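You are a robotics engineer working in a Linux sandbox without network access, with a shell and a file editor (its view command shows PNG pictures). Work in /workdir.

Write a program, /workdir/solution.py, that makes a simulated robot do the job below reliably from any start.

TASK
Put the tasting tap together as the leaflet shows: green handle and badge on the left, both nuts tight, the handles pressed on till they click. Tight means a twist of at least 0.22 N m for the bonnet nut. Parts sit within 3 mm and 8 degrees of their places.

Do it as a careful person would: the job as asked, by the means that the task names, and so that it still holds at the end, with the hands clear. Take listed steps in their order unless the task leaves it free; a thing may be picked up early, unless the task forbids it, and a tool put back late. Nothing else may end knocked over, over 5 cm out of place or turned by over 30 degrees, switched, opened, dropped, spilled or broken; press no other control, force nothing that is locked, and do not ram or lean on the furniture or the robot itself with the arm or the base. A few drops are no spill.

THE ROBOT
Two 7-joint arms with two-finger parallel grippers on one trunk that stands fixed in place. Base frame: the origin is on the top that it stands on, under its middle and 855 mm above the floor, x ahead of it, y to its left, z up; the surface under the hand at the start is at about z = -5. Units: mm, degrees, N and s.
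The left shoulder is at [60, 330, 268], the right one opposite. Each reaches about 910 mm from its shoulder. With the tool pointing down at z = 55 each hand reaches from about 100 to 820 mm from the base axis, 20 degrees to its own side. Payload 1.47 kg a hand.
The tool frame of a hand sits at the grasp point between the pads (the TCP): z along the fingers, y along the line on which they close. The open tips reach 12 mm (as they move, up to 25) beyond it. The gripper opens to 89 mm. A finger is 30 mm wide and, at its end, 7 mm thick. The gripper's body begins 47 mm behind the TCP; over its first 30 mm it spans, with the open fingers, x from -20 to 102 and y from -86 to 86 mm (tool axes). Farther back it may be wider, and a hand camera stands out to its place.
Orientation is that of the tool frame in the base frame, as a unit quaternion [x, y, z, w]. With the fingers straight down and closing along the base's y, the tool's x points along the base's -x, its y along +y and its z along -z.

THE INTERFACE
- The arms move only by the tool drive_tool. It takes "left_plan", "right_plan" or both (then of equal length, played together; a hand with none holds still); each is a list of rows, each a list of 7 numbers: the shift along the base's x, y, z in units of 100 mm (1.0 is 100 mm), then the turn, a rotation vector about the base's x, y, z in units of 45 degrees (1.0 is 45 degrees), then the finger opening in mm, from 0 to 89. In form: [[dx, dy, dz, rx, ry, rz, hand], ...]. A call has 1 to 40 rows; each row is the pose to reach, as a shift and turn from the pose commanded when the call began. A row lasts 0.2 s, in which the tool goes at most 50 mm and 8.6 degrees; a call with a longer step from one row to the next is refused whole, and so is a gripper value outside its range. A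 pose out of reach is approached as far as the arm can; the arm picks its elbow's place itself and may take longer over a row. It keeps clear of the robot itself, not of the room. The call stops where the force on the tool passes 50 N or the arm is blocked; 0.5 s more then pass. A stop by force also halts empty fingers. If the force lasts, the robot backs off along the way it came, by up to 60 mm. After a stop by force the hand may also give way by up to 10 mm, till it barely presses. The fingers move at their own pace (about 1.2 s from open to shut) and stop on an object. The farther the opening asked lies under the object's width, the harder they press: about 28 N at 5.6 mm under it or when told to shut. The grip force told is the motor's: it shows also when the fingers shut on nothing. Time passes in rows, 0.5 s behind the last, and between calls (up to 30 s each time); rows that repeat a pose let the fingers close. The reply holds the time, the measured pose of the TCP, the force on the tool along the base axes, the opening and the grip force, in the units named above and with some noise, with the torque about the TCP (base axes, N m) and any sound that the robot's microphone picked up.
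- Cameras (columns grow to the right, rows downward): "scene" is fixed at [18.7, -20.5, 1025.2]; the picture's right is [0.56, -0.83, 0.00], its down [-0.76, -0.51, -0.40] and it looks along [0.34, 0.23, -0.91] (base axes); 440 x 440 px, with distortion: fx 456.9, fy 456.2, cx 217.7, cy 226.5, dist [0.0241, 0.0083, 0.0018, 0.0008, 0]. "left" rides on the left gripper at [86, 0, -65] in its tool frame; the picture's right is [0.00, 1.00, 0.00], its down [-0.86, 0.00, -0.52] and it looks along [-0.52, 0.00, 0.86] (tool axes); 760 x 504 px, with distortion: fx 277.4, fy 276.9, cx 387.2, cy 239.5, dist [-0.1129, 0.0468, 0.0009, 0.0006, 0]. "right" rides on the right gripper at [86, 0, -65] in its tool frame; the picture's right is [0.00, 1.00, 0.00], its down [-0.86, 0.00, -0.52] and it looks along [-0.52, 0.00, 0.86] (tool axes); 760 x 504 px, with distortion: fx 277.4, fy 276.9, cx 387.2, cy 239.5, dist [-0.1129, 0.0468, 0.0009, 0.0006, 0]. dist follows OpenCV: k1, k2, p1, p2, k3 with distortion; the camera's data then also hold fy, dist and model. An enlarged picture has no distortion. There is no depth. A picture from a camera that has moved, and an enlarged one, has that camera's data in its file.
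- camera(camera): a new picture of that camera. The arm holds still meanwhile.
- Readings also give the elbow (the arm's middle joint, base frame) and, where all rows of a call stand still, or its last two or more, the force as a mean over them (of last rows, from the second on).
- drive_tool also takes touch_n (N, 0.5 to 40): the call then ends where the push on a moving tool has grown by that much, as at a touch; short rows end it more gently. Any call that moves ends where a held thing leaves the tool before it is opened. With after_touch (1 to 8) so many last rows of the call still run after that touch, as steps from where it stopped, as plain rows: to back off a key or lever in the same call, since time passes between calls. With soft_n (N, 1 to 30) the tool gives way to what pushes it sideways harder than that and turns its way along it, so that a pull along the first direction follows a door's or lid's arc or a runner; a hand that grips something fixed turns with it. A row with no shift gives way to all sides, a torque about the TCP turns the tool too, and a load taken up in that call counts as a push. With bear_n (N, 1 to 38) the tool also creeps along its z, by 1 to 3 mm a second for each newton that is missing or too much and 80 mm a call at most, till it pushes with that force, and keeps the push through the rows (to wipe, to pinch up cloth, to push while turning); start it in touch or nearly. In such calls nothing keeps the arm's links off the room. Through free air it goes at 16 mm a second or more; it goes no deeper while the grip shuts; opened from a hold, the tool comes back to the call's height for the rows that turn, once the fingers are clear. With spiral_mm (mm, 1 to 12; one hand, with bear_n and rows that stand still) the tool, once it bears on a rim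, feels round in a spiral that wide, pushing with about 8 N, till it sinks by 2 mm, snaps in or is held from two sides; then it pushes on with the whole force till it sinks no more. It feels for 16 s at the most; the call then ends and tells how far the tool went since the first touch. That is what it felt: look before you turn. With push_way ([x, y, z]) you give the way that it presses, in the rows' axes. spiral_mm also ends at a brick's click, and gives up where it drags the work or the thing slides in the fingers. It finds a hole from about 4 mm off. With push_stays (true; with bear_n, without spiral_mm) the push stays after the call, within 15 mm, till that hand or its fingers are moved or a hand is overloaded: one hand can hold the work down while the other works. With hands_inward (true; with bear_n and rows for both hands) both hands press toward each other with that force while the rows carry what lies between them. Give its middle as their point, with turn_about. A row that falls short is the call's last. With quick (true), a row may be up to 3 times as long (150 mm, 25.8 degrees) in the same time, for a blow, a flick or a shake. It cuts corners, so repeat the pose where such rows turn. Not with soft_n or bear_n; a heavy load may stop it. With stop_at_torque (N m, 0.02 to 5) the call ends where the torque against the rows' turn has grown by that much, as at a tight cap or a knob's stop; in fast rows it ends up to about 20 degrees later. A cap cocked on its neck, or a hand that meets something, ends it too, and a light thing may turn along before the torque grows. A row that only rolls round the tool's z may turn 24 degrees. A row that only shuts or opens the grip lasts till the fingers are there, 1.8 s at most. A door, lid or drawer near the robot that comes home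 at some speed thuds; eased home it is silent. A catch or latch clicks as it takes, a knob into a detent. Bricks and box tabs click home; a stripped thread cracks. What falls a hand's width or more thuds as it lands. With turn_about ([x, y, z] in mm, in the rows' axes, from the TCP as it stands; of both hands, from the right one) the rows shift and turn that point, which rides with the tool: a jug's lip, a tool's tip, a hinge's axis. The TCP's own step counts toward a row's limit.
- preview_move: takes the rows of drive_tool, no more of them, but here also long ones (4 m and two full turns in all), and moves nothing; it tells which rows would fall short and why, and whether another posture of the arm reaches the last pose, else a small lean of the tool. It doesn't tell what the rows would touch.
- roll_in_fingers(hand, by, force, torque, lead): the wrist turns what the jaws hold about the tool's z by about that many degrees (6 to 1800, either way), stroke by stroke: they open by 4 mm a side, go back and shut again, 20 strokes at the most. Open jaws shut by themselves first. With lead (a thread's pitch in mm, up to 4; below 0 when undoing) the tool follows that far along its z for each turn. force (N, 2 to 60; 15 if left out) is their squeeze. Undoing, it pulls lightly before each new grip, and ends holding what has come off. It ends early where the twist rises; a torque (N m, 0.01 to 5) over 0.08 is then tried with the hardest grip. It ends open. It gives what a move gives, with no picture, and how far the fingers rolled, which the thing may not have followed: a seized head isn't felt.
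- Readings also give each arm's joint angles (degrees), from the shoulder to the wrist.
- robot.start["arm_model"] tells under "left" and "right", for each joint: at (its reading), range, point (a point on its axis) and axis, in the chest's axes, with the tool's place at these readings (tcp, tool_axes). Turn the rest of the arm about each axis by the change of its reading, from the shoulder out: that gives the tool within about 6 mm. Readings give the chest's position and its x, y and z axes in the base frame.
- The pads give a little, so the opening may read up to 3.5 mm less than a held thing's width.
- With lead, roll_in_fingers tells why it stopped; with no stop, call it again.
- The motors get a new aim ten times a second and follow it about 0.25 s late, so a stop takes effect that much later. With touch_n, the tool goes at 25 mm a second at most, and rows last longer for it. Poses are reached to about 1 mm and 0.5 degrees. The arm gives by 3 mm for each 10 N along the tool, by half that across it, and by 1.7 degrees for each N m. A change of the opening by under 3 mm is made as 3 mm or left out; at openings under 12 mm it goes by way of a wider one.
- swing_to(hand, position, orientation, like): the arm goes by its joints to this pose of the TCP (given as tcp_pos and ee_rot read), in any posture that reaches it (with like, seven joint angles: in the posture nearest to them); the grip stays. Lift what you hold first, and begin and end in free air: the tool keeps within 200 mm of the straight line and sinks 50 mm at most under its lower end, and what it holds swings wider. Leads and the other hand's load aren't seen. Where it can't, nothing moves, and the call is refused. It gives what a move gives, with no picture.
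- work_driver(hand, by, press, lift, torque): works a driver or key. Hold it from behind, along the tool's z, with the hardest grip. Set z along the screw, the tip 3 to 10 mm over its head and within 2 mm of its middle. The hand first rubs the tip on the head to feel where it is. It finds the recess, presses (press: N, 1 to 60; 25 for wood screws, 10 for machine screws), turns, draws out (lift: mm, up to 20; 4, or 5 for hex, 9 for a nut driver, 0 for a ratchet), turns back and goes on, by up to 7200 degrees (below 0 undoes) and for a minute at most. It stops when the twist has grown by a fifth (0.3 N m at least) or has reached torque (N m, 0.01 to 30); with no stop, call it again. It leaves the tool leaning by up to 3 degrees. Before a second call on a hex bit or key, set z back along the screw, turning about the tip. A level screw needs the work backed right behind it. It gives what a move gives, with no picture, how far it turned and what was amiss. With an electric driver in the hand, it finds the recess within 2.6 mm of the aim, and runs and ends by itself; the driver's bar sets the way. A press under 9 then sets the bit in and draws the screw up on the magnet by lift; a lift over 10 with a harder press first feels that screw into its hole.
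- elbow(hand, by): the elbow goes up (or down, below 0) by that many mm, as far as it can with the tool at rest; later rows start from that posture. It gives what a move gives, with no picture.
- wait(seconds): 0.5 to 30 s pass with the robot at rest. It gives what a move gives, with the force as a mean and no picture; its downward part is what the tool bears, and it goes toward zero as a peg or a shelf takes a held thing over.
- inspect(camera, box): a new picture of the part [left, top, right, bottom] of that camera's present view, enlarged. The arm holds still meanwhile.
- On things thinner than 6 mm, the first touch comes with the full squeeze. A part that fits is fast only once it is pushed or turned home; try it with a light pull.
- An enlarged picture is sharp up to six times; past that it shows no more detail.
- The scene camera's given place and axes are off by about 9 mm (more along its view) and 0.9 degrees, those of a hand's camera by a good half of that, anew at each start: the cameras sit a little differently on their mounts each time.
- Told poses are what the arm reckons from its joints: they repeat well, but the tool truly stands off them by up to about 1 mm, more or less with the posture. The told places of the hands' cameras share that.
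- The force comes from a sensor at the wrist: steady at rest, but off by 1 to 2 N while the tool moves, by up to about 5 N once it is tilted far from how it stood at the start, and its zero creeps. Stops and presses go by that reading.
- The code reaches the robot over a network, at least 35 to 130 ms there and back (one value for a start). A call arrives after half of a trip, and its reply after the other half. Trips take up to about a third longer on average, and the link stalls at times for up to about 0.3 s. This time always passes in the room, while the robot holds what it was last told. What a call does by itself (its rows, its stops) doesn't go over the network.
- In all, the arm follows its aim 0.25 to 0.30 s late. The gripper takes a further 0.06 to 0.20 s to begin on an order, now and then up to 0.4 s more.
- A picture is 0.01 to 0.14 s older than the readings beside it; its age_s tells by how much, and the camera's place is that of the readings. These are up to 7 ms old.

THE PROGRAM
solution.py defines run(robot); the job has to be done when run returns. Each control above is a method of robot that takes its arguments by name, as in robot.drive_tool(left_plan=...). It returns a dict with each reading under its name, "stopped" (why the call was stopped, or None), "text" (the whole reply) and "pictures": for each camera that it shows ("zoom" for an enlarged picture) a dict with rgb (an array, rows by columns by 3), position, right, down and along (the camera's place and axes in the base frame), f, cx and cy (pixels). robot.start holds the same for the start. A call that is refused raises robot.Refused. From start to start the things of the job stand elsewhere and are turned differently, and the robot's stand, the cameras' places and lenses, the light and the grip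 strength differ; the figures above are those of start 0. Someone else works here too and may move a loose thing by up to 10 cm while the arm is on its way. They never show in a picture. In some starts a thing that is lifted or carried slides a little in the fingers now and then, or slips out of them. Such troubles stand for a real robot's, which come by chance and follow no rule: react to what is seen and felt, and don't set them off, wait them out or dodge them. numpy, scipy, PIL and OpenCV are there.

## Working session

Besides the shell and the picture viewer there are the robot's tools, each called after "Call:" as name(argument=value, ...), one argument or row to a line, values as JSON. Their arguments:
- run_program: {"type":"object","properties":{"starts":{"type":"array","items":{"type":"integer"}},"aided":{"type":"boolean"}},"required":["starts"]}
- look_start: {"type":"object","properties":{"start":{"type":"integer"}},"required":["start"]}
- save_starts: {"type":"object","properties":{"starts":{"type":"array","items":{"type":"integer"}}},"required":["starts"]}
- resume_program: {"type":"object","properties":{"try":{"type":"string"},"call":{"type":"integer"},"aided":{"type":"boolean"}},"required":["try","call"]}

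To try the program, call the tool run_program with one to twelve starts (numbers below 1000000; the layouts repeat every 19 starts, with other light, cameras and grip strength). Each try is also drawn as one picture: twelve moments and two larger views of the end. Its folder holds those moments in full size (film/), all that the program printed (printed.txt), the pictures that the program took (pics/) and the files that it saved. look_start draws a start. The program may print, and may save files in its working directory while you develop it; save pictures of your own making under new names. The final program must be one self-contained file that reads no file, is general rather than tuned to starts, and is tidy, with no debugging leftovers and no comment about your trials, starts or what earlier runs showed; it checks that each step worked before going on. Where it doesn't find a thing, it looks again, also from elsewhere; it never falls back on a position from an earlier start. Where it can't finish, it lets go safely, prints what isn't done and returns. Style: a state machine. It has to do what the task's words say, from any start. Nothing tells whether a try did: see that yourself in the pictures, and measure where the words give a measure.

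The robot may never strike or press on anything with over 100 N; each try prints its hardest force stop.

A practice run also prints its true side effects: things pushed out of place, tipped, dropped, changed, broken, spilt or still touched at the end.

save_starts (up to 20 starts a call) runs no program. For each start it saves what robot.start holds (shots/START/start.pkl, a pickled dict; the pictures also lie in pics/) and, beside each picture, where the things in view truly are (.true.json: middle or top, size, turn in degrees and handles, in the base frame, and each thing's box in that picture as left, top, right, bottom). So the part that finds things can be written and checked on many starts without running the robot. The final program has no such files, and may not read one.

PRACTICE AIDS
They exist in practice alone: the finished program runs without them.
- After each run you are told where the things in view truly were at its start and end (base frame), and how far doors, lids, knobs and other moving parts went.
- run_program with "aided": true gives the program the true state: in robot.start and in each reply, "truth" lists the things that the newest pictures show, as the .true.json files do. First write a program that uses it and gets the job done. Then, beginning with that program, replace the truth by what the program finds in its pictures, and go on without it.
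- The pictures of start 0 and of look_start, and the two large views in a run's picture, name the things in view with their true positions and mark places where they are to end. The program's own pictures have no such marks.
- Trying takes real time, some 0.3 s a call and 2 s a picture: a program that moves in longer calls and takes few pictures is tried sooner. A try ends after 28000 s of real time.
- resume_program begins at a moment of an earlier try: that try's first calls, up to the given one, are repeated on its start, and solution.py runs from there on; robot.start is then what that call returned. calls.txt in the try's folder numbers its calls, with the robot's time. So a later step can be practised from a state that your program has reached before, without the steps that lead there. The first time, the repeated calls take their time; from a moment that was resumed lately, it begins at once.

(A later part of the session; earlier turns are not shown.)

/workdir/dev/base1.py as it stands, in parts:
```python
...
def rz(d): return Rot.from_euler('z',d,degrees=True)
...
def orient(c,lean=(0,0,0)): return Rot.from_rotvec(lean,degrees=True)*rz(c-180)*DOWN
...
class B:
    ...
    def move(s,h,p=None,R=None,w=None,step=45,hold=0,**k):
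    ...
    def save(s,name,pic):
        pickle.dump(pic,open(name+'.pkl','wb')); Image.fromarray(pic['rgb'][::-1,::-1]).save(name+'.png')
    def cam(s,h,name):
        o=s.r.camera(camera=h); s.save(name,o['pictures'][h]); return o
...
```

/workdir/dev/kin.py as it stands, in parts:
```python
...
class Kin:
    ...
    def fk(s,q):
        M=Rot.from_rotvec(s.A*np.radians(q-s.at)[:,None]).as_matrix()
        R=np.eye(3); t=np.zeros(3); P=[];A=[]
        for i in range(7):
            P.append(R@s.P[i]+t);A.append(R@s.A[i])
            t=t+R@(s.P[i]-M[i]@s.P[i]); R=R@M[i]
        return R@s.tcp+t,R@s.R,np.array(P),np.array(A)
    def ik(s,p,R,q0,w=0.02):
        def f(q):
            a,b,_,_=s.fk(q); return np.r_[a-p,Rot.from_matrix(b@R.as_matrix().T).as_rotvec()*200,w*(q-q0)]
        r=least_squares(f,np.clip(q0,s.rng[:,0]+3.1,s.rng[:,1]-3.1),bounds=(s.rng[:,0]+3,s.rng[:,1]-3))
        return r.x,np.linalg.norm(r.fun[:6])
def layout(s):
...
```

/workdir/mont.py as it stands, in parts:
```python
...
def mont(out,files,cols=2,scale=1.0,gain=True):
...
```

View /workdir/pics/m3.png

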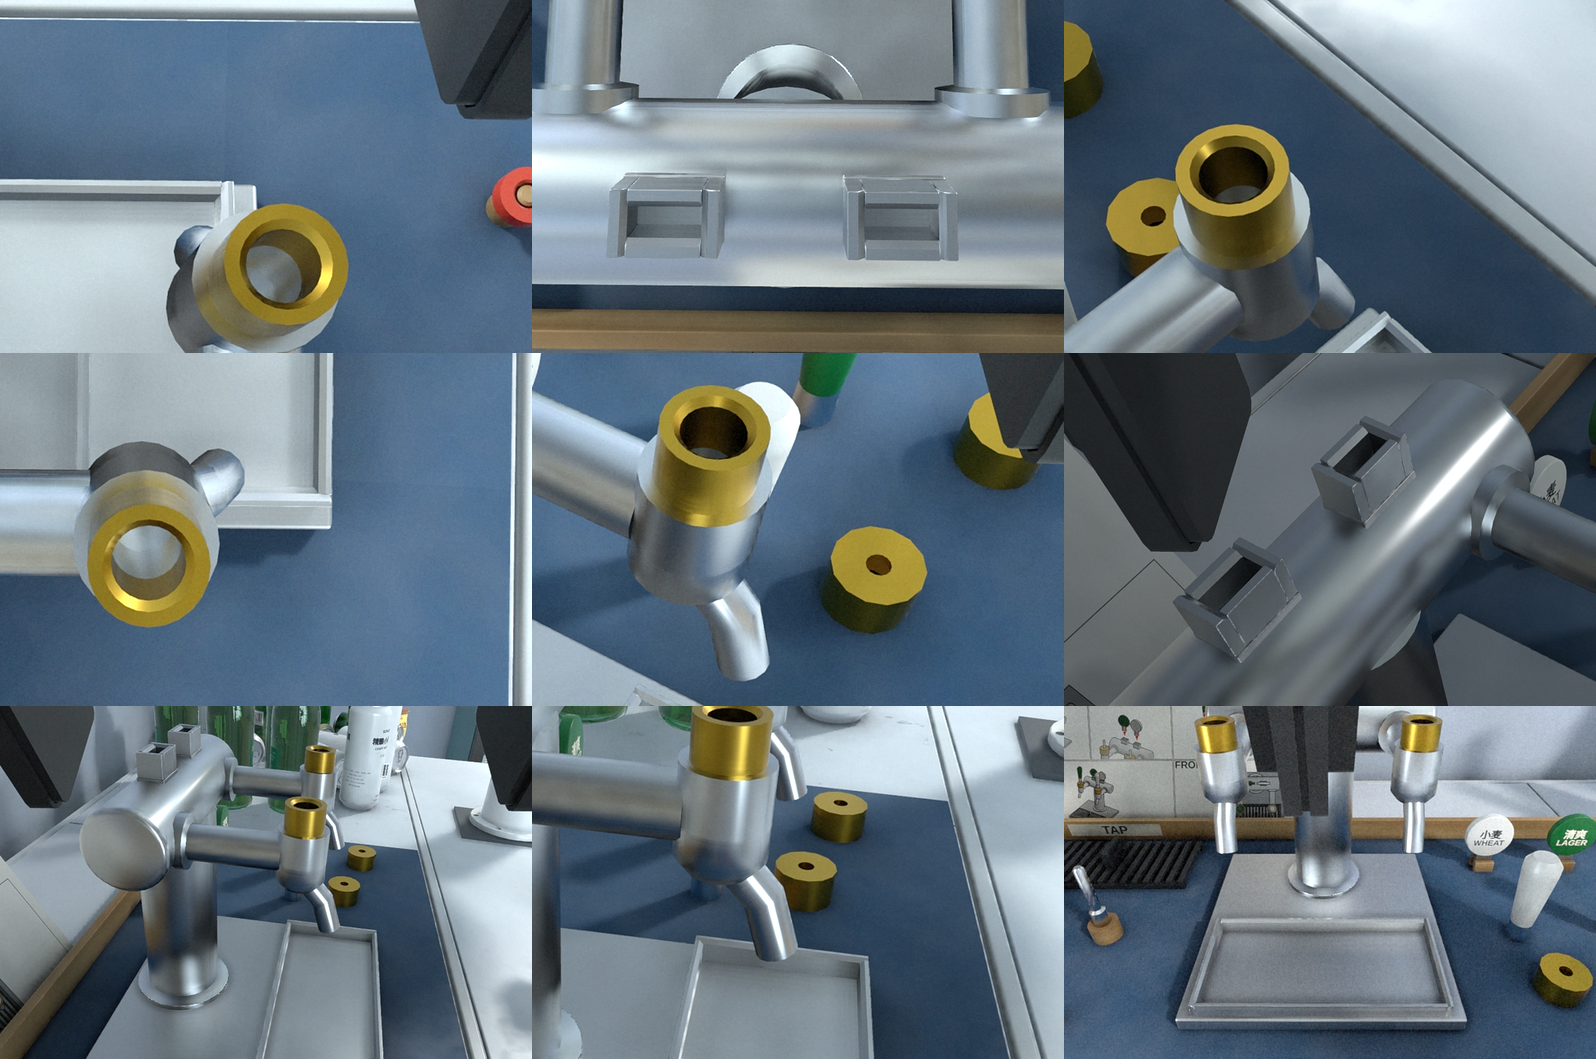

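```bash
cd /workdir; cat > dev/vis0.py <<'E'
import numpy as np,cv2,pickle
from scipy.spatial.transform import Rotation as Rot
from scipy.optimize import least_squares
from base1 import rz,rx,ry
np.set_printoptions(precision=2,suppress=True,linewidth=200)
class View:
    def __init__(s,pic,mount=np.zeros(6)):
        s.pic=pic; s.rgb=pic['rgb'].astype(np.float32); s.set(mount)
    def set(s,m):
        p=s.pic; A=np.array([p['right'],p['down'],p['along']]).T
        s.o=p['position']+A@m[:3]; s.A=A@Rot.from_rotvec(m[3:6],degrees=True).as_matrix(); s.k=1+(m[6]/100 if len(m)>6 else 0); return s
    def project(s,P):
        p=s.pic; d=(np.asarray(P,float)-s.o)@s.A; x=d[...,0]/d[...,2]; y=d[...,1]/d[...,2]
        k=p.get('dist')
        if k is not None:
            r=x*x+y*y; g=1+k[0]*r+k[1]*r*r
            x,y=x*g+2*k[2]*x*y+k[3]*(r+2*x*x), y*g+k[2]*(r+2*y*y)+2*k[3]*x*y
        return np.stack([p['cx']+p['f']*x*s.k,p['cy']+p.get('fy',p['f'])*y*s.k],-1)
    def ray(s,uv):
        p=s.pic; d=s.A@np.array([(uv[0]-p['cx'])/p['f']/s.k,(uv[1]-p['cy'])/p['f']/s.k,1]); return d/np.linalg.norm(d)
    def hit(s,uv,z):
        d=s.ray(uv); return s.o+d*(z-s.o[2])/d[2]
def load(f,m=np.zeros(6)): return View(pickle.load(open(f,'rb')),m)
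def circle(r,z,n=48):
    a=np.arange(n)*2*np.pi/n; return np.c_[r*np.cos(a),r*np.sin(a),np.full(n,z)]
def search(img,uv,n,reach):
    t=np.arange(-reach-1,reach+2); P=(uv[:,None]+n[:,None]*t[None,:,None]).astype(np.float32)
    v=cv2.remap(img,P[...,0],P[...,1],cv2.INTER_LINEAR,borderMode=cv2.BORDER_REPLICATE)
    g=v[:,:-2]-v[:,2:]; g=np.linalg.norm(g,axis=2) if g.ndim==3 else g
    i=np.clip(g.argmax(1),1,g.shape[1]-2); k=np.arange(len(i)); a,b,c=g[k,i-1],g[k,i],g[k,i+1]
    return i-reach+np.clip(0.5*(a-c)/np.minimum(a-2*b+c,-1e-6),-1,1),b
def normals(uv):
    t=np.roll(uv,-1,0)-np.roll(uv,1,0); n=np.c_[t[:,1],-t[:,0]]; n/=np.linalg.norm(n,axis=1)[:,None]
    return n*np.sign(((uv-uv.mean(0))*n).sum())
def tri(vs,uvs):
    A=0;b=0
    for v,uv in zip(vs,uvs):
        d=v.ray(uv); M=np.eye(3)-np.outer(d,d); A=A+M; b=b+M@v.o
    return np.linalg.solve(A,b)
def ortho(v,O,ex,ey,nx,ny,s=8):
    # picture of the plane O + a*ex + b*ey with a 5 mm scale
    a,b=np.meshgrid(np.arange(-nx*s,nx*s)/s,np.arange(ny*s,-ny*s,-1)/s)
    uv=v.project(O+a[...,None]*ex+b[...,None]*ey).astype(np.float32)
    im=cv2.remap(v.rgb,uv[...,0],uv[...,1],cv2.INTER_CUBIC); im=np.clip(im/np.percentile(im,99.5),0,1)**.8*255; im=im.astype(np.uint8).copy()
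    st=5 if s>=6 else 10
    for i in range(-(nx//st)*st,nx,st):
        for j in range(-(ny//st)*st,ny,st): cv2.circle(im,(int((i+nx)*s),int((ny-j)*s)),2 if i==0 or j==0 else 1,(255,0,255) if i%(2*st) or j%(2*st) else (255,0,0),-1)
    return im
E
cat > dev/ba0.py <<'E'
from vis0 import *
D='../runs/006_start0/'
T=np.array([354.1,172.8,4.]); W=lambda *p:T+rz(3.6).apply(p)
obs=[]
for i in range(7):
    for j in range(2):
        v=load(D+f'k{i}_r{j}.pkl'); im=cv2.GaussianBlur(v.rgb,(0,0),1.2); red=(im[...,0]-im[...,1])/(im[...,0]+im[...,1]+10)
        m=(red>0.25); 
        if m.sum()<3000: print('skip',i,j); continue
        ys,xs=np.nonzero(m)
        if xs.min()<2 or ys.min()<2 or xs.max()>757 or ys.max()>502: print('cut',i,j); continue
        obs.append((v,j,np.array([(xs.min()+xs.max())/2,(ys.min()+ys.max())/2]),im[...,0]-im[...,1]))
def f(x): return np.concatenate([v.set(x[:6]).project(x[6+3*j:9+3*j])-c for v,j,c,_ in obs])
r=least_squares(f,np.r_[np.zeros(6),W(-95,190,15),W(-95,280,15)],loss='soft_l1',f_scale=2); x=r.x
print(x[:6],rz(-3.6).apply(x[6:].reshape(2,3)-T),np.linalg.norm(x[6:9]-x[9:12]),r.fun)
M=x[:6]
cv=[]
for j in range(2):
    vs=[load(D+f'm{i}_t{j}.pkl',M) for i in range(1,5)]
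    best=None
    G=[cv2.GaussianBlur(v.rgb,(0,0),1.5) for v in vs]
    Y=[cv2.GaussianBlur(np.clip((g[...,0]-g[...,2])/(g[...,0]+g[...,2]+10),0,.4),(0,0),2) for g in G]
    X=np.stack(np.meshgrid(np.arange(-60,-30,1.),np.arange(45,70,1.)*(1-2*j),np.arange(165,200,1.)),-1).reshape(-1,3)
    P=T+rz(3.6).apply(X); sc=0
    for v,y in zip(vs,Y):
        for rr,w in((10,1),(14,-1)):
            uv=v.project(P[:,None]+circle(rr,0,24)).astype(np.float32); sc=sc+w*cv2.remap(y,uv[...,0],uv[...,1],cv2.INTER_LINEAR).sum(1)
    c=P[sc.argmax()]; print(X[sc.argmax()]); cv.append((vs,G,c))
x=np.r_[M,cv[0][2],cv[1][2],12,8.8,7]
for reach in (8,5,3,3):
    E=[]
    for j,(vs,G,_) in enumerate(cv):
        for v,g in zip(vs,G):
            for k in range(3):
                uv=v.set(x[:6]).project(x[6+3*j:9+3*j]+circle(x[12+k],0 if k<2 else x[14]-x[13])); n=normals(uv); d,s=search(g,uv,n,reach); E.append((v,j,k,uv+n*d[:,None],n))
    def f(x): return np.concatenate([((v.set(x[:6]).project(x[6+3*j:9+3*j]+circle(x[12+k],0 if k<2 else x[14]-x[13]))-e)*n).sum(1) for v,j,k,e,n in E]+[(x[:6]-M)*[1,1,1,5,5,5]])
    r=least_squares(f,x,loss='cauchy'); x=r.x
    print(x[:6],rz(-3.6).apply(x[6:12].reshape(2,3)-T).ravel(),x[12:],np.median(abs(r.fun)))
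np.save('m0.npy',x)
E
cd dev; python3 ba0.py
```

```text
[-0.48  1.84  1.52  0.11 -0.41 -0.16] [[-95.22 189.92  14.12]
 [-94.82 279.4   14.32]] 89.48242062315255 [ 0.73  0.18  0.39  0.92  1.01  0.1  -0.56 -0.29 -2.14 -0.24 -1.17  0.28  0.39  0.43  1.04 -1.44 -0.66  0.7  -0.99 -0.01  0.48 -0.02  0.36  0.29 -0.09 -1.31  0.51  0.07]
[-31.  58. 187.]
[-31. -58. 189.]
[-1.86  5.64  1.34  1.08 -0.04 -6.3 ] [-36.56  56.67 189.17 -24.33 -58.91 188.37] [11.17  8.33  6.81] 1.881310878649745
[-2.35  6.07  1.64  1.18  0.1  -7.28] [-37.45  56.33 189.31 -23.25 -58.92 188.17] [10.99  8.24  6.74] 0.5238783562130982
[-2.12  5.89  1.51  1.14  0.04 -7.6 ] [-37.76  56.24 189.39 -22.9  -58.98 188.17] [10.98  8.24  6.73] 0.46963763008861
[-1.98  5.65  1.62  1.07  0.   -7.6 ] [-37.71  56.17 189.51 -22.88 -58.94 188.2 ] [10.97  8.23  6.73] 0.45759112142509445
```

```bash
cd /workdir/dev; sed -i 's/np.arange(-60,-30,1.)/np.arange(-45,-15,1.)/; s/np.arange(165,200,1.)/np.arange(178,205,1.)/; s/((10,1),(14,-1))/((9.5,1),(12.5,-1))/; s/12,8.8,7\]/11,8.3,6.8]/; s/\*\[1,1,1,5,5,5\]/*[5,5,5,50,50,50]/' ba0.py; sed -i "s/r=least_squares(f,x,loss='cauchy')/r=least_squares(f,x,loss='soft_l1')/" ba0.py; python3 ba0.py
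```

```text
[-0.48  1.84  1.52  0.11 -0.41 -0.16] [[-95.22 189.92  14.12]
 [-94.82 279.4   14.32]] 89.48242062315255 [ 0.73  0.18  0.39  0.92  1.01  0.1  -0.56 -0.29 -2.14 -0.24 -1.17  0.28  0.39  0.43  1.04 -1.44 -0.66  0.7  -0.99 -0.01  0.48 -0.02  0.36  0.29 -0.09 -1.31  0.51  0.07]
[-30.  57. 190.]
[-30. -57. 192.]
[-0.87  3.63  1.54  0.54 -0.31 -0.4 ] [-30.05  57.05 191.47 -29.8  -57.47 191.53] [10.86  8.14  6.67] 0.5169068202121597
[-0.87  3.69  1.53  0.56 -0.31 -0.5 ] [-30.14  57.06 191.52 -29.69 -57.53 191.47] [10.85  8.13  6.65] 0.423161251342482
[-0.93  3.65  1.53  0.55 -0.3  -0.53] [-30.17  57.06 191.51 -29.65 -57.53 191.47] [10.85  8.13  6.65] 0.3917613514705724
[-0.92  3.66  1.53  0.55 -0.3  -0.54] [-30.17  57.06 191.51 -29.65 -57.53 191.47] [10.85  8.13  6.65] 0.3945463182135973
```

```bash
cd /workdir/dev; cat > me1.py <<'E'
from vis0 import *
import sys; sys.path.append('..'); from mont import mont
D='../runs/006_start0/'; D4='../runs/004_start0/'
x=np.load('m0.npy'); M=x[:6]; a,b=x[6:9],x[9:12]; ey=(a-b)/np.linalg.norm(a-b); ey[2]=0; ez=np.array([0,0,1.]); ex=np.cross(ey,ez); T=(a+b)/2+30*ex-192*ez
W=lambda X,Y,Z:T+X*ex+Y*ey+Z*ez
ims=[ortho(load(D+'m1_s.pkl',M),W(50,0,204),-ey,ex,50,20,9),ortho(load(D4+'c_slots.pkl',M),W(50,0,204),-ey,ex,50,20,9),
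ortho(load(D+'m4_s.pkl',M),W(50,0,204),-ey,ex,50,20,9),ortho(load(D+'m2_s.pkl',M),W(50,0,204),-ey,ex,50,20,9)]
mont('../pics/m3.png',ims,2,1,False)
ims=[ortho(load(D4+'c_tray.pkl',M),W(-50,0,20),-ey,ex,110,60,4),ortho(load(D4+'d_tray.pkl',M),W(-50,0,20),-ey,ex,110,60,4),
ortho(load(D+'s_tower.pkl',M),W(0,57.5,150),-ex,ez,110,60,4),ortho(load(D+'s_tower.pkl',M),W(0,-87,20),-ex,ez,110,60,4),
ortho(load(D4+'a_grid.pkl',M),W(90,225,30),-ey,ex,55,30,8),ortho(load(D4+'a_grid.pkl',M),W(53,225,0),-ey,ez,55,30,8)]
mont('../pics/m4.png',ims,2,1,False)
E
python3 me1.py
```

```text
(no output)
```

View /workdir/pics/m3.png

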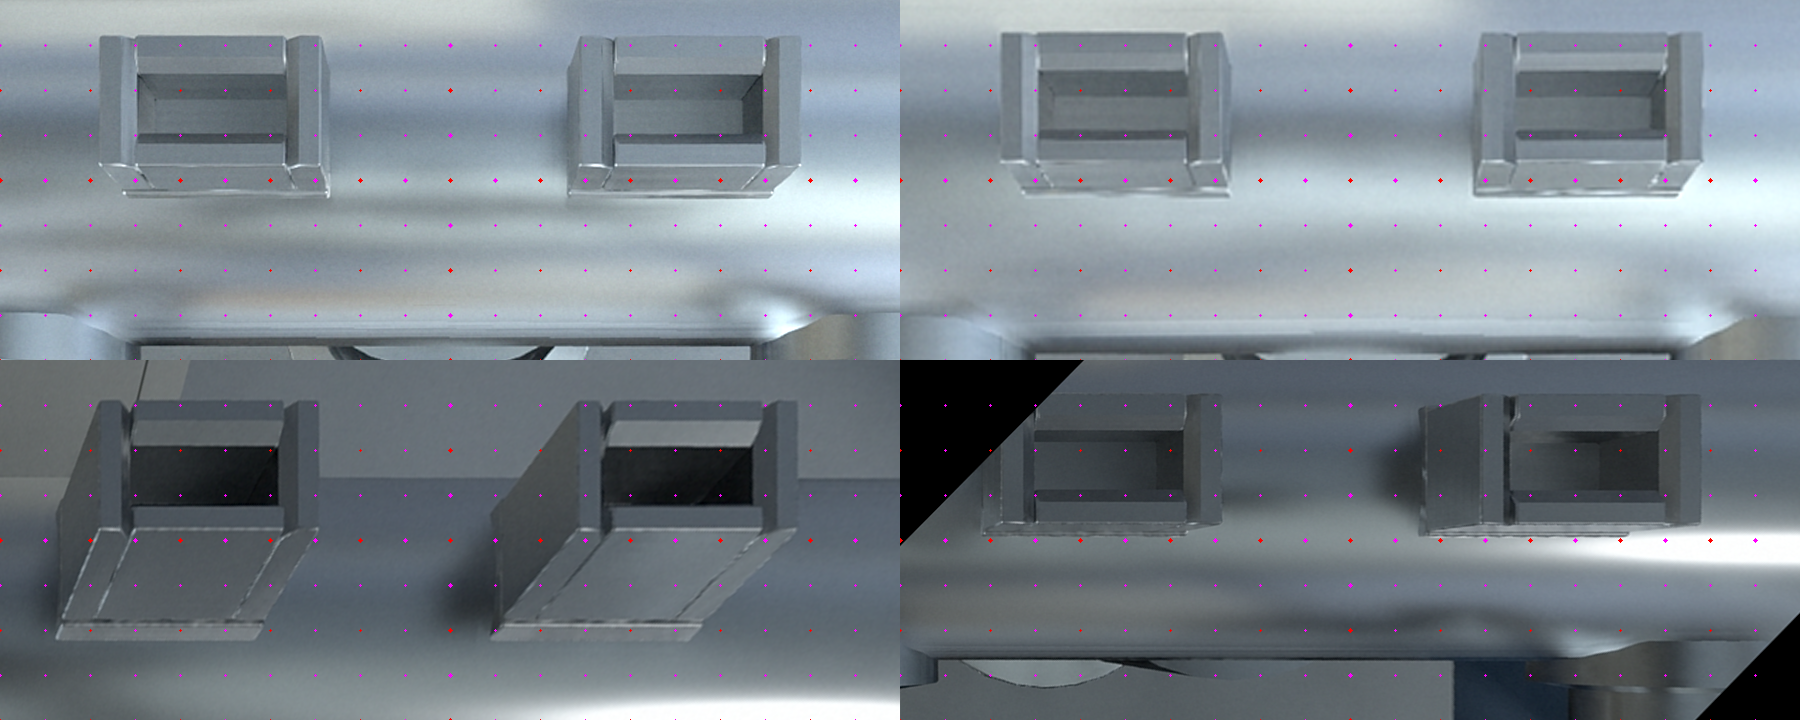

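View /workdir/pics/m4.png

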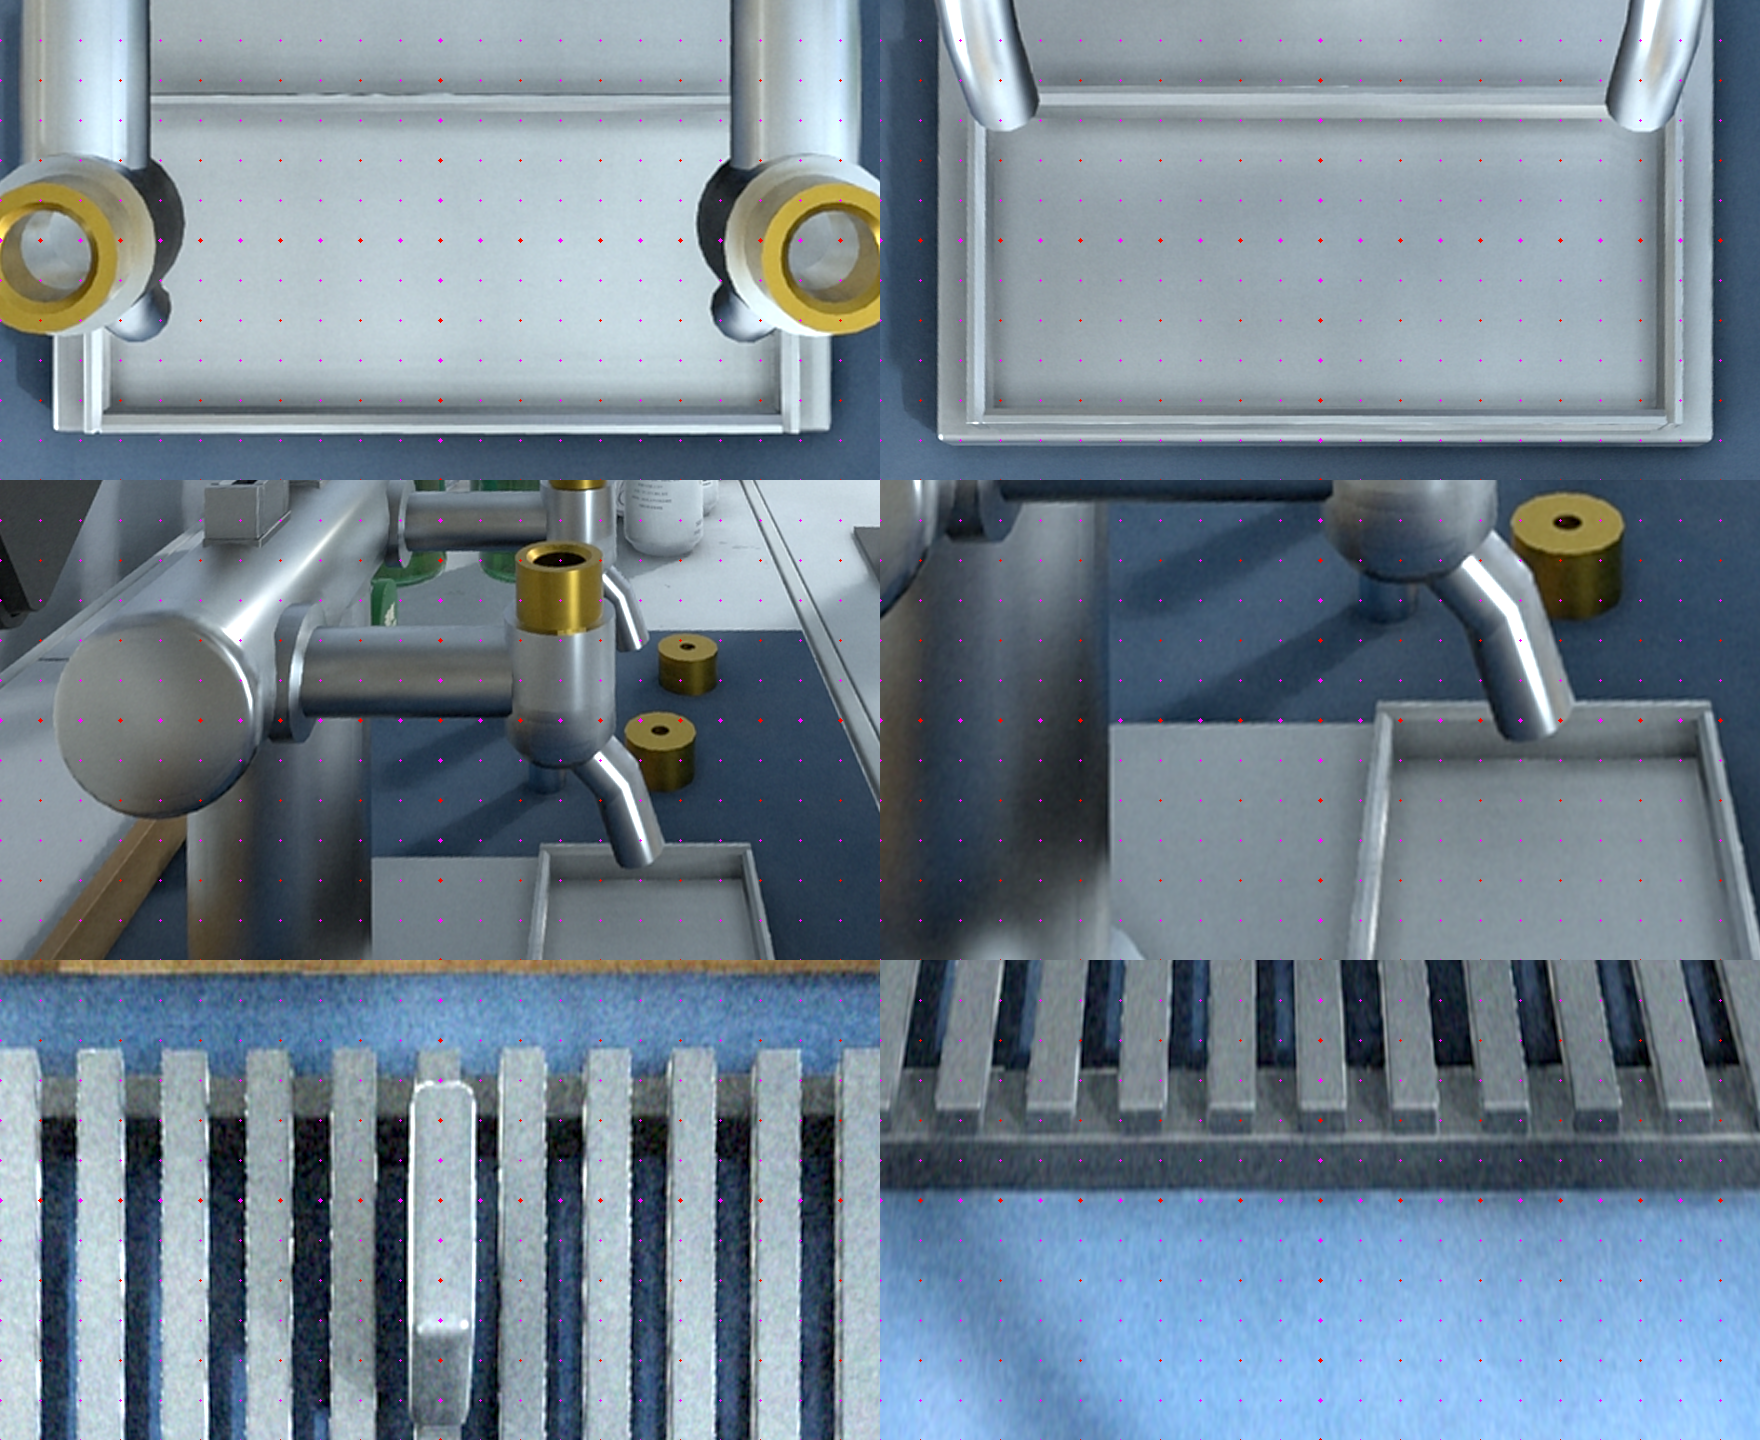

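```bash
cd /workdir
cd dev; cat > room.py <<'E'
from vis0 import *
from kin import layout
import sys; sys.path.append('..'); from mont import mont
ims=[]
for s,c in ((10,'scene'),(18,'scene'),(13,'scene'),(15,'scene'),(12,'scene'),(7,'scene')):
    d=pickle.load(open(f'../shots/{s}/start.pkl','rb')); v=View(d['pictures'][c]); T,yaw,_=layout(s)
    im=cv2.resize((np.clip(v.rgb/np.percentile(v.rgb,99),0,1)**.8*255).astype(np.uint8),None,fx=1.4,fy=1.4,interpolation=cv2.INTER_CUBIC)
    for X,Y,col in ((-200,400,(255,0,0)),(0,400,(0,255,0)),(400,400,(0,0,255)),(400,0,(255,255,0))):
        for z in range(0,701,100):
            u=v.project(T+rz(yaw).apply([X,Y,z]))*1.4
            if abs(u).max()<2000: cv2.circle(im,tuple(u.astype(int).tolist()),3,col,-1)
    ims.append(im)
mont('../pics/m3.png',ims,3,1,False)
E
python3 room.py
```

```text
(no output)
```

View /workdir/pics/m3.png

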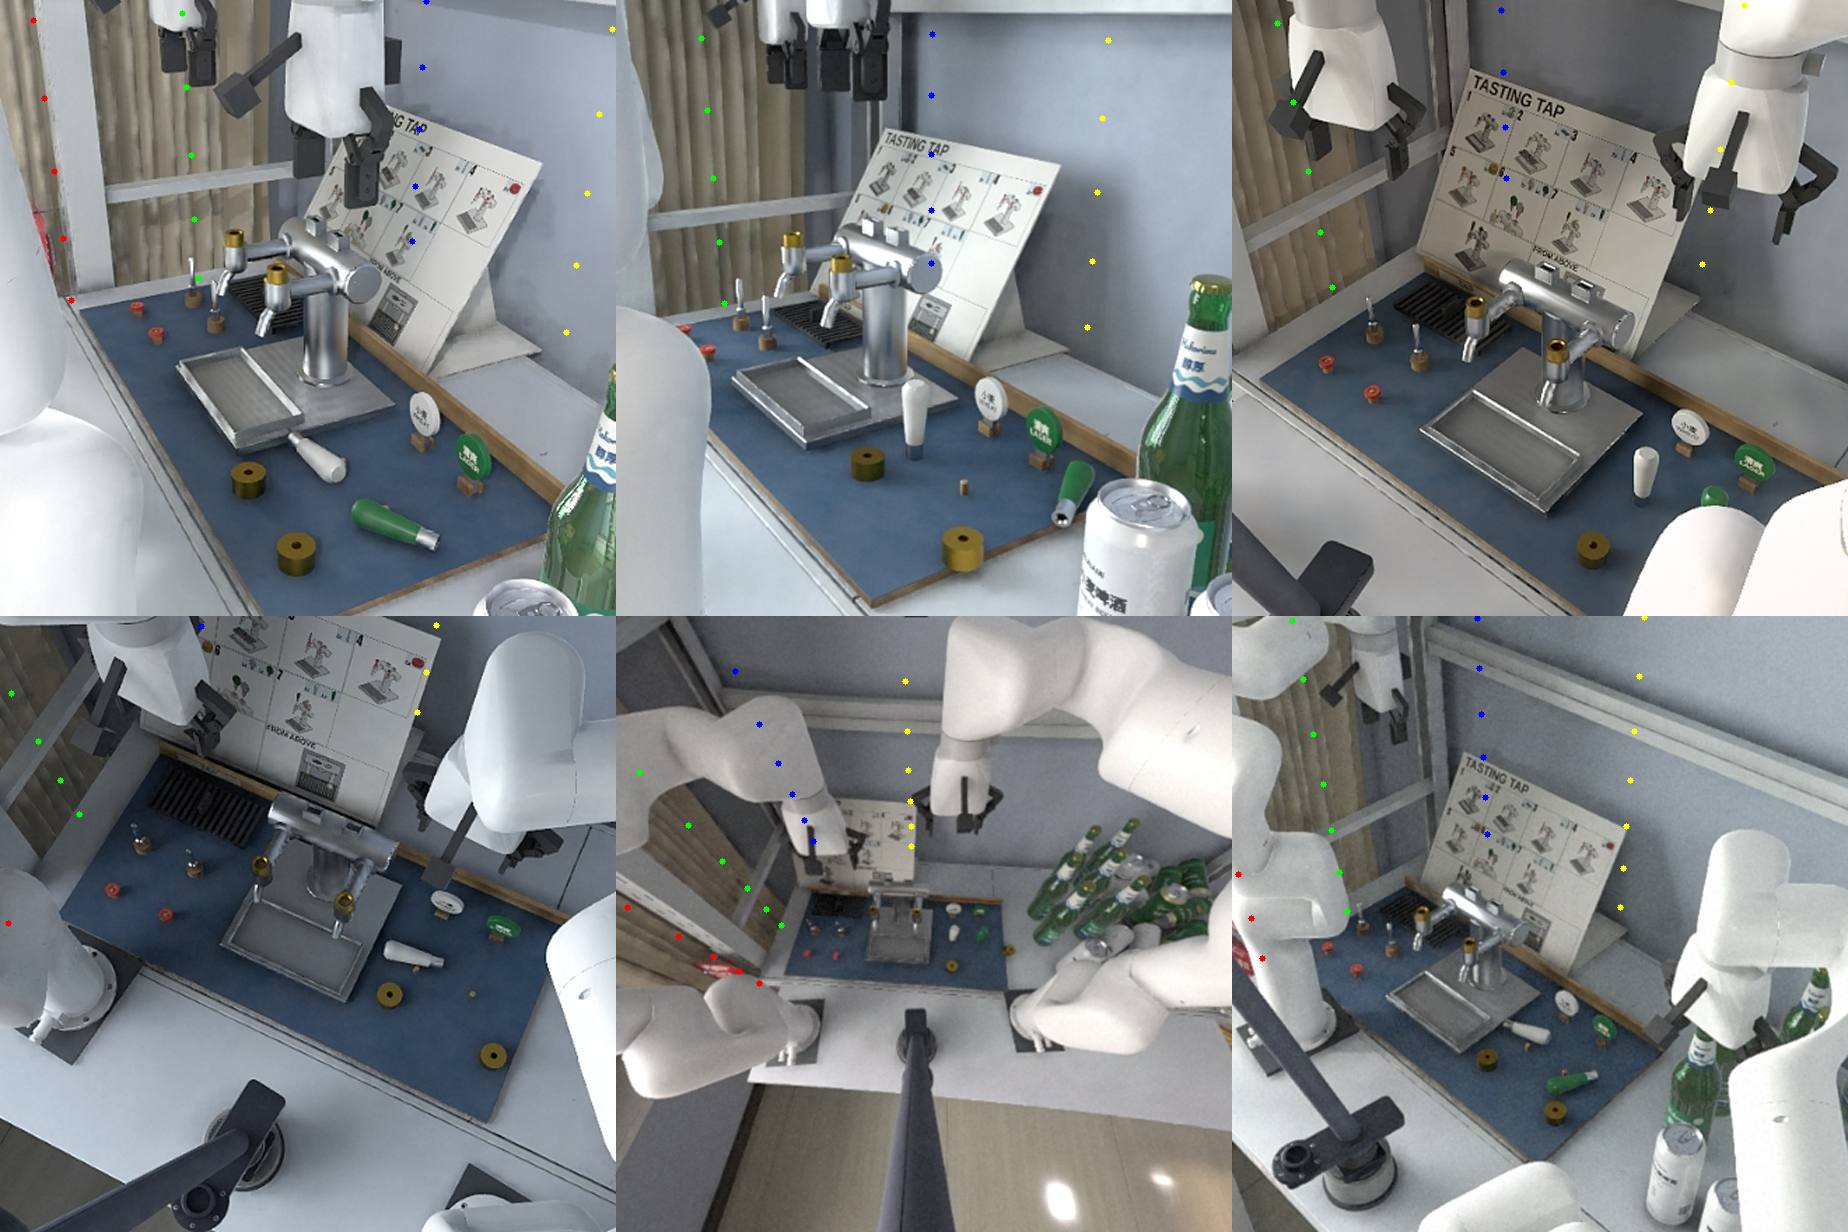

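```bash
cd /workdir/dev; cat > k2.py <<'E'
from kin import *
np.set_printoptions(precision=0,suppress=True,linewidth=220)
d=pickle.load(open('../shots/0/start.pkl','rb')); K=Kin(d,'left')
for s in (0,1,2,3,7,13,15,18):
    T,yaw,_=layout(s); W=lambda *p:T+rz(yaw).apply(p); print('layout',s)
    for lean in (25,):
        q=np.array([-30,-30,20,140,0,60,0.]); R=rz(yaw)*orient(0,[0,-lean,0])
        for P in ((90,225,150),(90,225,42),(0,200,130),(-110,100,80),(-110,0,75),(-60,0,53)):
            for it in range(2): q,e=K.ik(W(*P),R,q)
            p,_,J,_=K.fk(q); print('  ',lean,P,q,round(e,1),'elbow',rz(-yaw).apply(J[3]-T),'d',round(np.linalg.norm(J[5]-J[0])))
E
python3 k2.py
```

```text
layout 0
   25 (90, 225, 150) [-14. -25.   4. 164.  16.  17. -21.] 0.0 elbow [-359.  158.  551.] d 221
   25 (90, 225, 42) [   8.    4.   -7.  150.  113.   -1. -109.] 0.0 elbow [-209.  167.  552.] d 293
   25 (0, 200, 130) [  36.  -28.  -29.  157.  140.  -28. -137.] 0.0 elbow [-343.  258.  544.] d 258
   25 (-110, 100, 80) [  27.  -31.   28.  172.  161.  -23. -107.] 0.0 elbow [-390.  211.  540.] d 180
   25 (-110, 0, 75) [ -5. -19.  73. 156. 166. -23. -95.] 0.0 elbow [-363.  123.  546.] d 265
   25 (-60, 0, 53) [ -38.  -18.   95.  152.  163.  -15. -101.] 0.0 elbow [-331.   80.  542.] d 284
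layout 1
   25 (90, 225, 150) [-17. -35.   6. 170.  12.  20. -13.] 0.0 elbow [-376.  184.  532.] d 189
   25 (90, 225, 42) [   7.    1.  -10.  151.  141.   -4. -135.] 0.0 elbow [-194.  197.  554.] d 290
   25 (0, 200, 130) [  17.  -31.  -11.  161.  153.  -28. -142.] 0.0 elbow [-343.  262.  540.] d 240
   25 (-110, 100, 80) [  21.  -31.   41.  169.  172.  -26. -104.] 0.0 elbow [-371.  236.  533.] d 194
   25 (-110, 0, 75) [-15. -21.  84. 151. 172. -26. -94.] 0.0 elbow [-348.  144.  537.] d 287
   25 (-60, 0, 53) [ -41.  -21.   99.  149.  171.  -19. -101.] 0.0 elbow [-321.  104.  533.] d 299
layout 2
   25 (90, 225, 150) [ -6. -42.  14. 174.  16.  23.  -6.] 0.0 elbow [-389.  218.  514.] d 170
   25 (90, 225, 42) [-60. -46.  88. 167. 107.  32. -65.] 0.0 elbow [-293.   39.  469.] d 208
   25 (0, 200, 130) [ -37. -113.   62.  178.   75.   96.  -32.] 16.5 elbow [-427.   40.  171.] d 149
   25 (-110, 100, 80) [  30. -113.   88.  178.   72.   95.   30.] 23.5 elbow [-490.  339.  150.] d 149
   25 (-110, 0, 75) [  16. -113.   90.  166.   83.   91.   29.] 0.0 elbow [-505.  273.  149.] d 212
   25 (-60, 0, 53) [   5. -113.   97.  165.   93.   87.   21.] 0.0 elbow [-503.  221.  143.] d 218
layout 3
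   25 (90, 225, 150) [-16. -36.  19. 170.  14.  21.   3.] 0.0 elbow [-379.  259.  528.] d 191
   25 (90, 225, 42) [-18.  -2.  30. 171.  38. -15. -14.] 0.0 elbow [-211.  261.  556.] d 185
   25 (0, 200, 130) [ -38. -112.   70.  178.   81.   89.  -21.] 0.1 elbow [-480.  122.  169.] d 149
   25 (-110, 100, 80) [  15. -112.   92.  178.   80.   90.   28.] 0.0 elbow [-513.  363.  152.] d 151
   25 (-110, 0, 75) [  -8. -110.   88.  158.   84.   87.   26.] 0.0 elbow [-526.  255.  161.] d 252
   25 (-60, 0, 53) [ -18. -111.   93.  157.   93.   85.   19.] 0.0 elbow [-515.  208.  154.] d 260
layout 7
   25 (90, 225, 150) [-19. -33.  -3. 170.  11.  19. -23.] 0.0 elbow [-363.  140.  541.] d 189
   25 (90, 225, 42) [ -12.    0.    2.  155.  121.    0. -121.] 0.0 elbow [-193.  158.  561.] d 268
   25 (0, 200, 130) [  19.  -35.  -25.  162.  146.  -29. -149.] 0.0 elbow [-352.  238.  534.] d 231
   25 (-110, 100, 80) [  28.  -41.   28.  178.  172.  -28. -112.] 1.0 elbow [-387.  234.  518.] d 149
   25 (-110, 0, 75) [  4. -23.  66. 161. 172. -24. -94.] 0.0 elbow [-351.  133.  545.] d 238
   25 (-60, 0, 53) [-24. -20.  83. 159. 166. -15. -98.] 0.0 elbow [-323.   83.  546.] d 250
layout 13
   25 (90, 225, 150) [-15.  -2.  37. 142.  -9.  14.  16.] 0.0 elbow [-355.  279.  560.] d 331
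   25 (90, 225, 42) [ 37.  17. -15. 143. -14.  -5.  22.] 0.0 elbow [-269.  253.  531.] d 325
   25 (0, 200, 130) [ 30. -13.  -4. 158. -27.  12.  36.] 0.0 elbow [-415.  298.  563.] d 252
   25 (-110, 100, 80) [ 20. -17.  30. 167. -40.   9.  74.] 0.0 elbow [-444.  268.  559.] d 205
   25 (-110, 0, 75) [ 26.  -1.  37. 150. -55.  22.  98.] 0.0 elbow [-368.  252.  559.] d 292
   25 (-60, 0, 53) [ 25.  11.  31. 142. -69.  23. 103.] 0.0 elbow [-308.  245.  546.] d 332
layout 15
   25 (90, 225, 150) [-10. -38.  17. 171.  15.  21.  -2.] 0.0 elbow [-382.  236.  525.] d 185
   25 (90, 225, 42) [-11.  -4.  21. 174.  19. -15.  -4.] 0.0 elbow [-216.  246.  558.] d 170
   25 (0, 200, 130) [ -37. -113.   67.  178.   79.   93.  -27.] 6.2 elbow [-455.   74.  166.] d 149
   25 (-110, 100, 80) [  22. -113.   90.  178.   77.   93.   27.] 12.1 elbow [-509.  339.  148.] d 149
   25 (-110, 0, 75) [   4. -113.   89.  162.   84.   90.   26.] 0.0 elbow [-521.  255.  150.] d 230
   25 (-60, 0, 53) [  -6. -113.   95.  161.   94.   86.   18.] 0.0 elbow [-513.  205.  144.] d 239
layout 18
   25 (90, 225, 150) [-18. -37.   7. 171.  12.  21. -11.] 0.0 elbow [-380.  191.  528.] d 184
   25 (90, 225, 42) [   9.    1.  -14.  150.  152.   -5. -147.] 0.0 elbow [-190.  206.  554.] d 293
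   25 (0, 200, 130) [  11.  -31.   -6.  161.  158.  -28. -146.] 0.0 elbow [-343.  258.  540.] d 239
   25 (-110, 100, 80) [  20.  -30.   44.  168.  172.  -27. -100.] 0.0 elbow [-363.  241.  535.] d 199
   25 (-110, 0, 75) [-18. -21.  88. 150. 172. -27. -92.] 0.0 elbow [-343.  148.  536.] d 294
   25 (-60, 0, 53) [ -43.  -21.  101.  148.  171.  -20. -100.] 0.0 elbow [-318.  109.  532.] d 304
```

```bash
cd /workdir; cat > dev/aid.py <<'E'
from scipy.optimize import least_squares
def tower_from_truth(things):
    nom={'tap lever':[(-10,190),(-10,280)],'seal ring':[(-95,190),(-95,280)],'drip grid':[(90,225)],'tap badge':[(90,-170),(90,-255)],'tap tower':[(0,0)]}
    g=[t for t in things if t['name']=='drip grid'][0]
    yaw=g['yaw']+90; c=np.array(g['centre'])-rz(yaw).apply([90,225,15])
    def f(x):
        r=[]
        for t in things:
            if t['name'] in nom:
                p=rz(-x[2]).apply(np.array(t['centre'])-[x[0],x[1],0])[:2]
                r+=list(min((p-n for n in nom[t['name']]),key=np.linalg.norm))
        return r
    x=least_squares(f,[c[0],c[1],yaw]).x
    return np.array([x[0],x[1],c[2]]),x[2]
def tell(b,h,T,yaw,name=None):
    o=b.last; print('   tcp',np.round(rz(-yaw).apply(b.p(h)-T),1),'F',o[h+'_ft_force'],o[h+'_ft_torque'],'w',o[h+'_width'],o[h+'_gripper_force'],[(np.round(rz(-yaw).apply(t['centre']-T),1).tolist(),round(t['yaw']+90-yaw),t['tilt']) for t in o.get('truth',[]) if t['name']==name])
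E
cat dev/base1.py dev/aid.py > solution.py; cat >> solution.py <<'E'
def run(robot):
    b=B(robot); h='left'
    T,yaw=tower_from_truth(robot.start['truth']); W=lambda *p:T+rz(yaw).apply(p); Y=rz(yaw)
    t=lambda n=None: tell(b,h,T,yaw,n)
    b.move('right',W(0,-330,400),orient(150))
    b.move(h,W(60,200,330),Y*orient(0))
    R=Y*orient(0,[0,-16,0])
    b.move(h,W(76,225,120),R,w=30); b.cam(h,'g0')
    b.move(h,W(76,225,41),R,step=20); b.move(h,W(76,225,41),R); t('drip grid')
    b.move(h,w=0); t('drip grid'); b.cam(h,'g1')
    b.move(h,W(76,225,120),R,step=20,hold=2); t('drip grid')
    b.move(h,W(60,200,280),Y*orient(0))
    b.move(h,W(-120,0,280),Y*orient(0)); t('drip grid')
    b.move(h,W(-120,0,150),Y*orient(0,[0,-8,0]),step=20)
    b.move(h,W(-120,0,115),R,step=20); b.cam(h,'g2')
    b.move(h,W(-100,0,80),R,step=20)
    b.move(h,W(-69.2,0,70),R,step=10);b.move(h,W(-69.2,0,70),R,step=10); t('drip grid'); b.cam(h,'g3')
    b.move(h,W(-69.2,0,48),R,step=1.5,touch_n=4); t('drip grid'); b.cam(h,'g4')
    b.move(h,w=24); t('drip grid')
    b.move(h,W(-100,0,80),R,step=20); b.cam(h,'g5')
    b.move(h,W(-100,0,280),Y*orient(0),step=30); t('drip grid')
E
```

```text
(no output)
```

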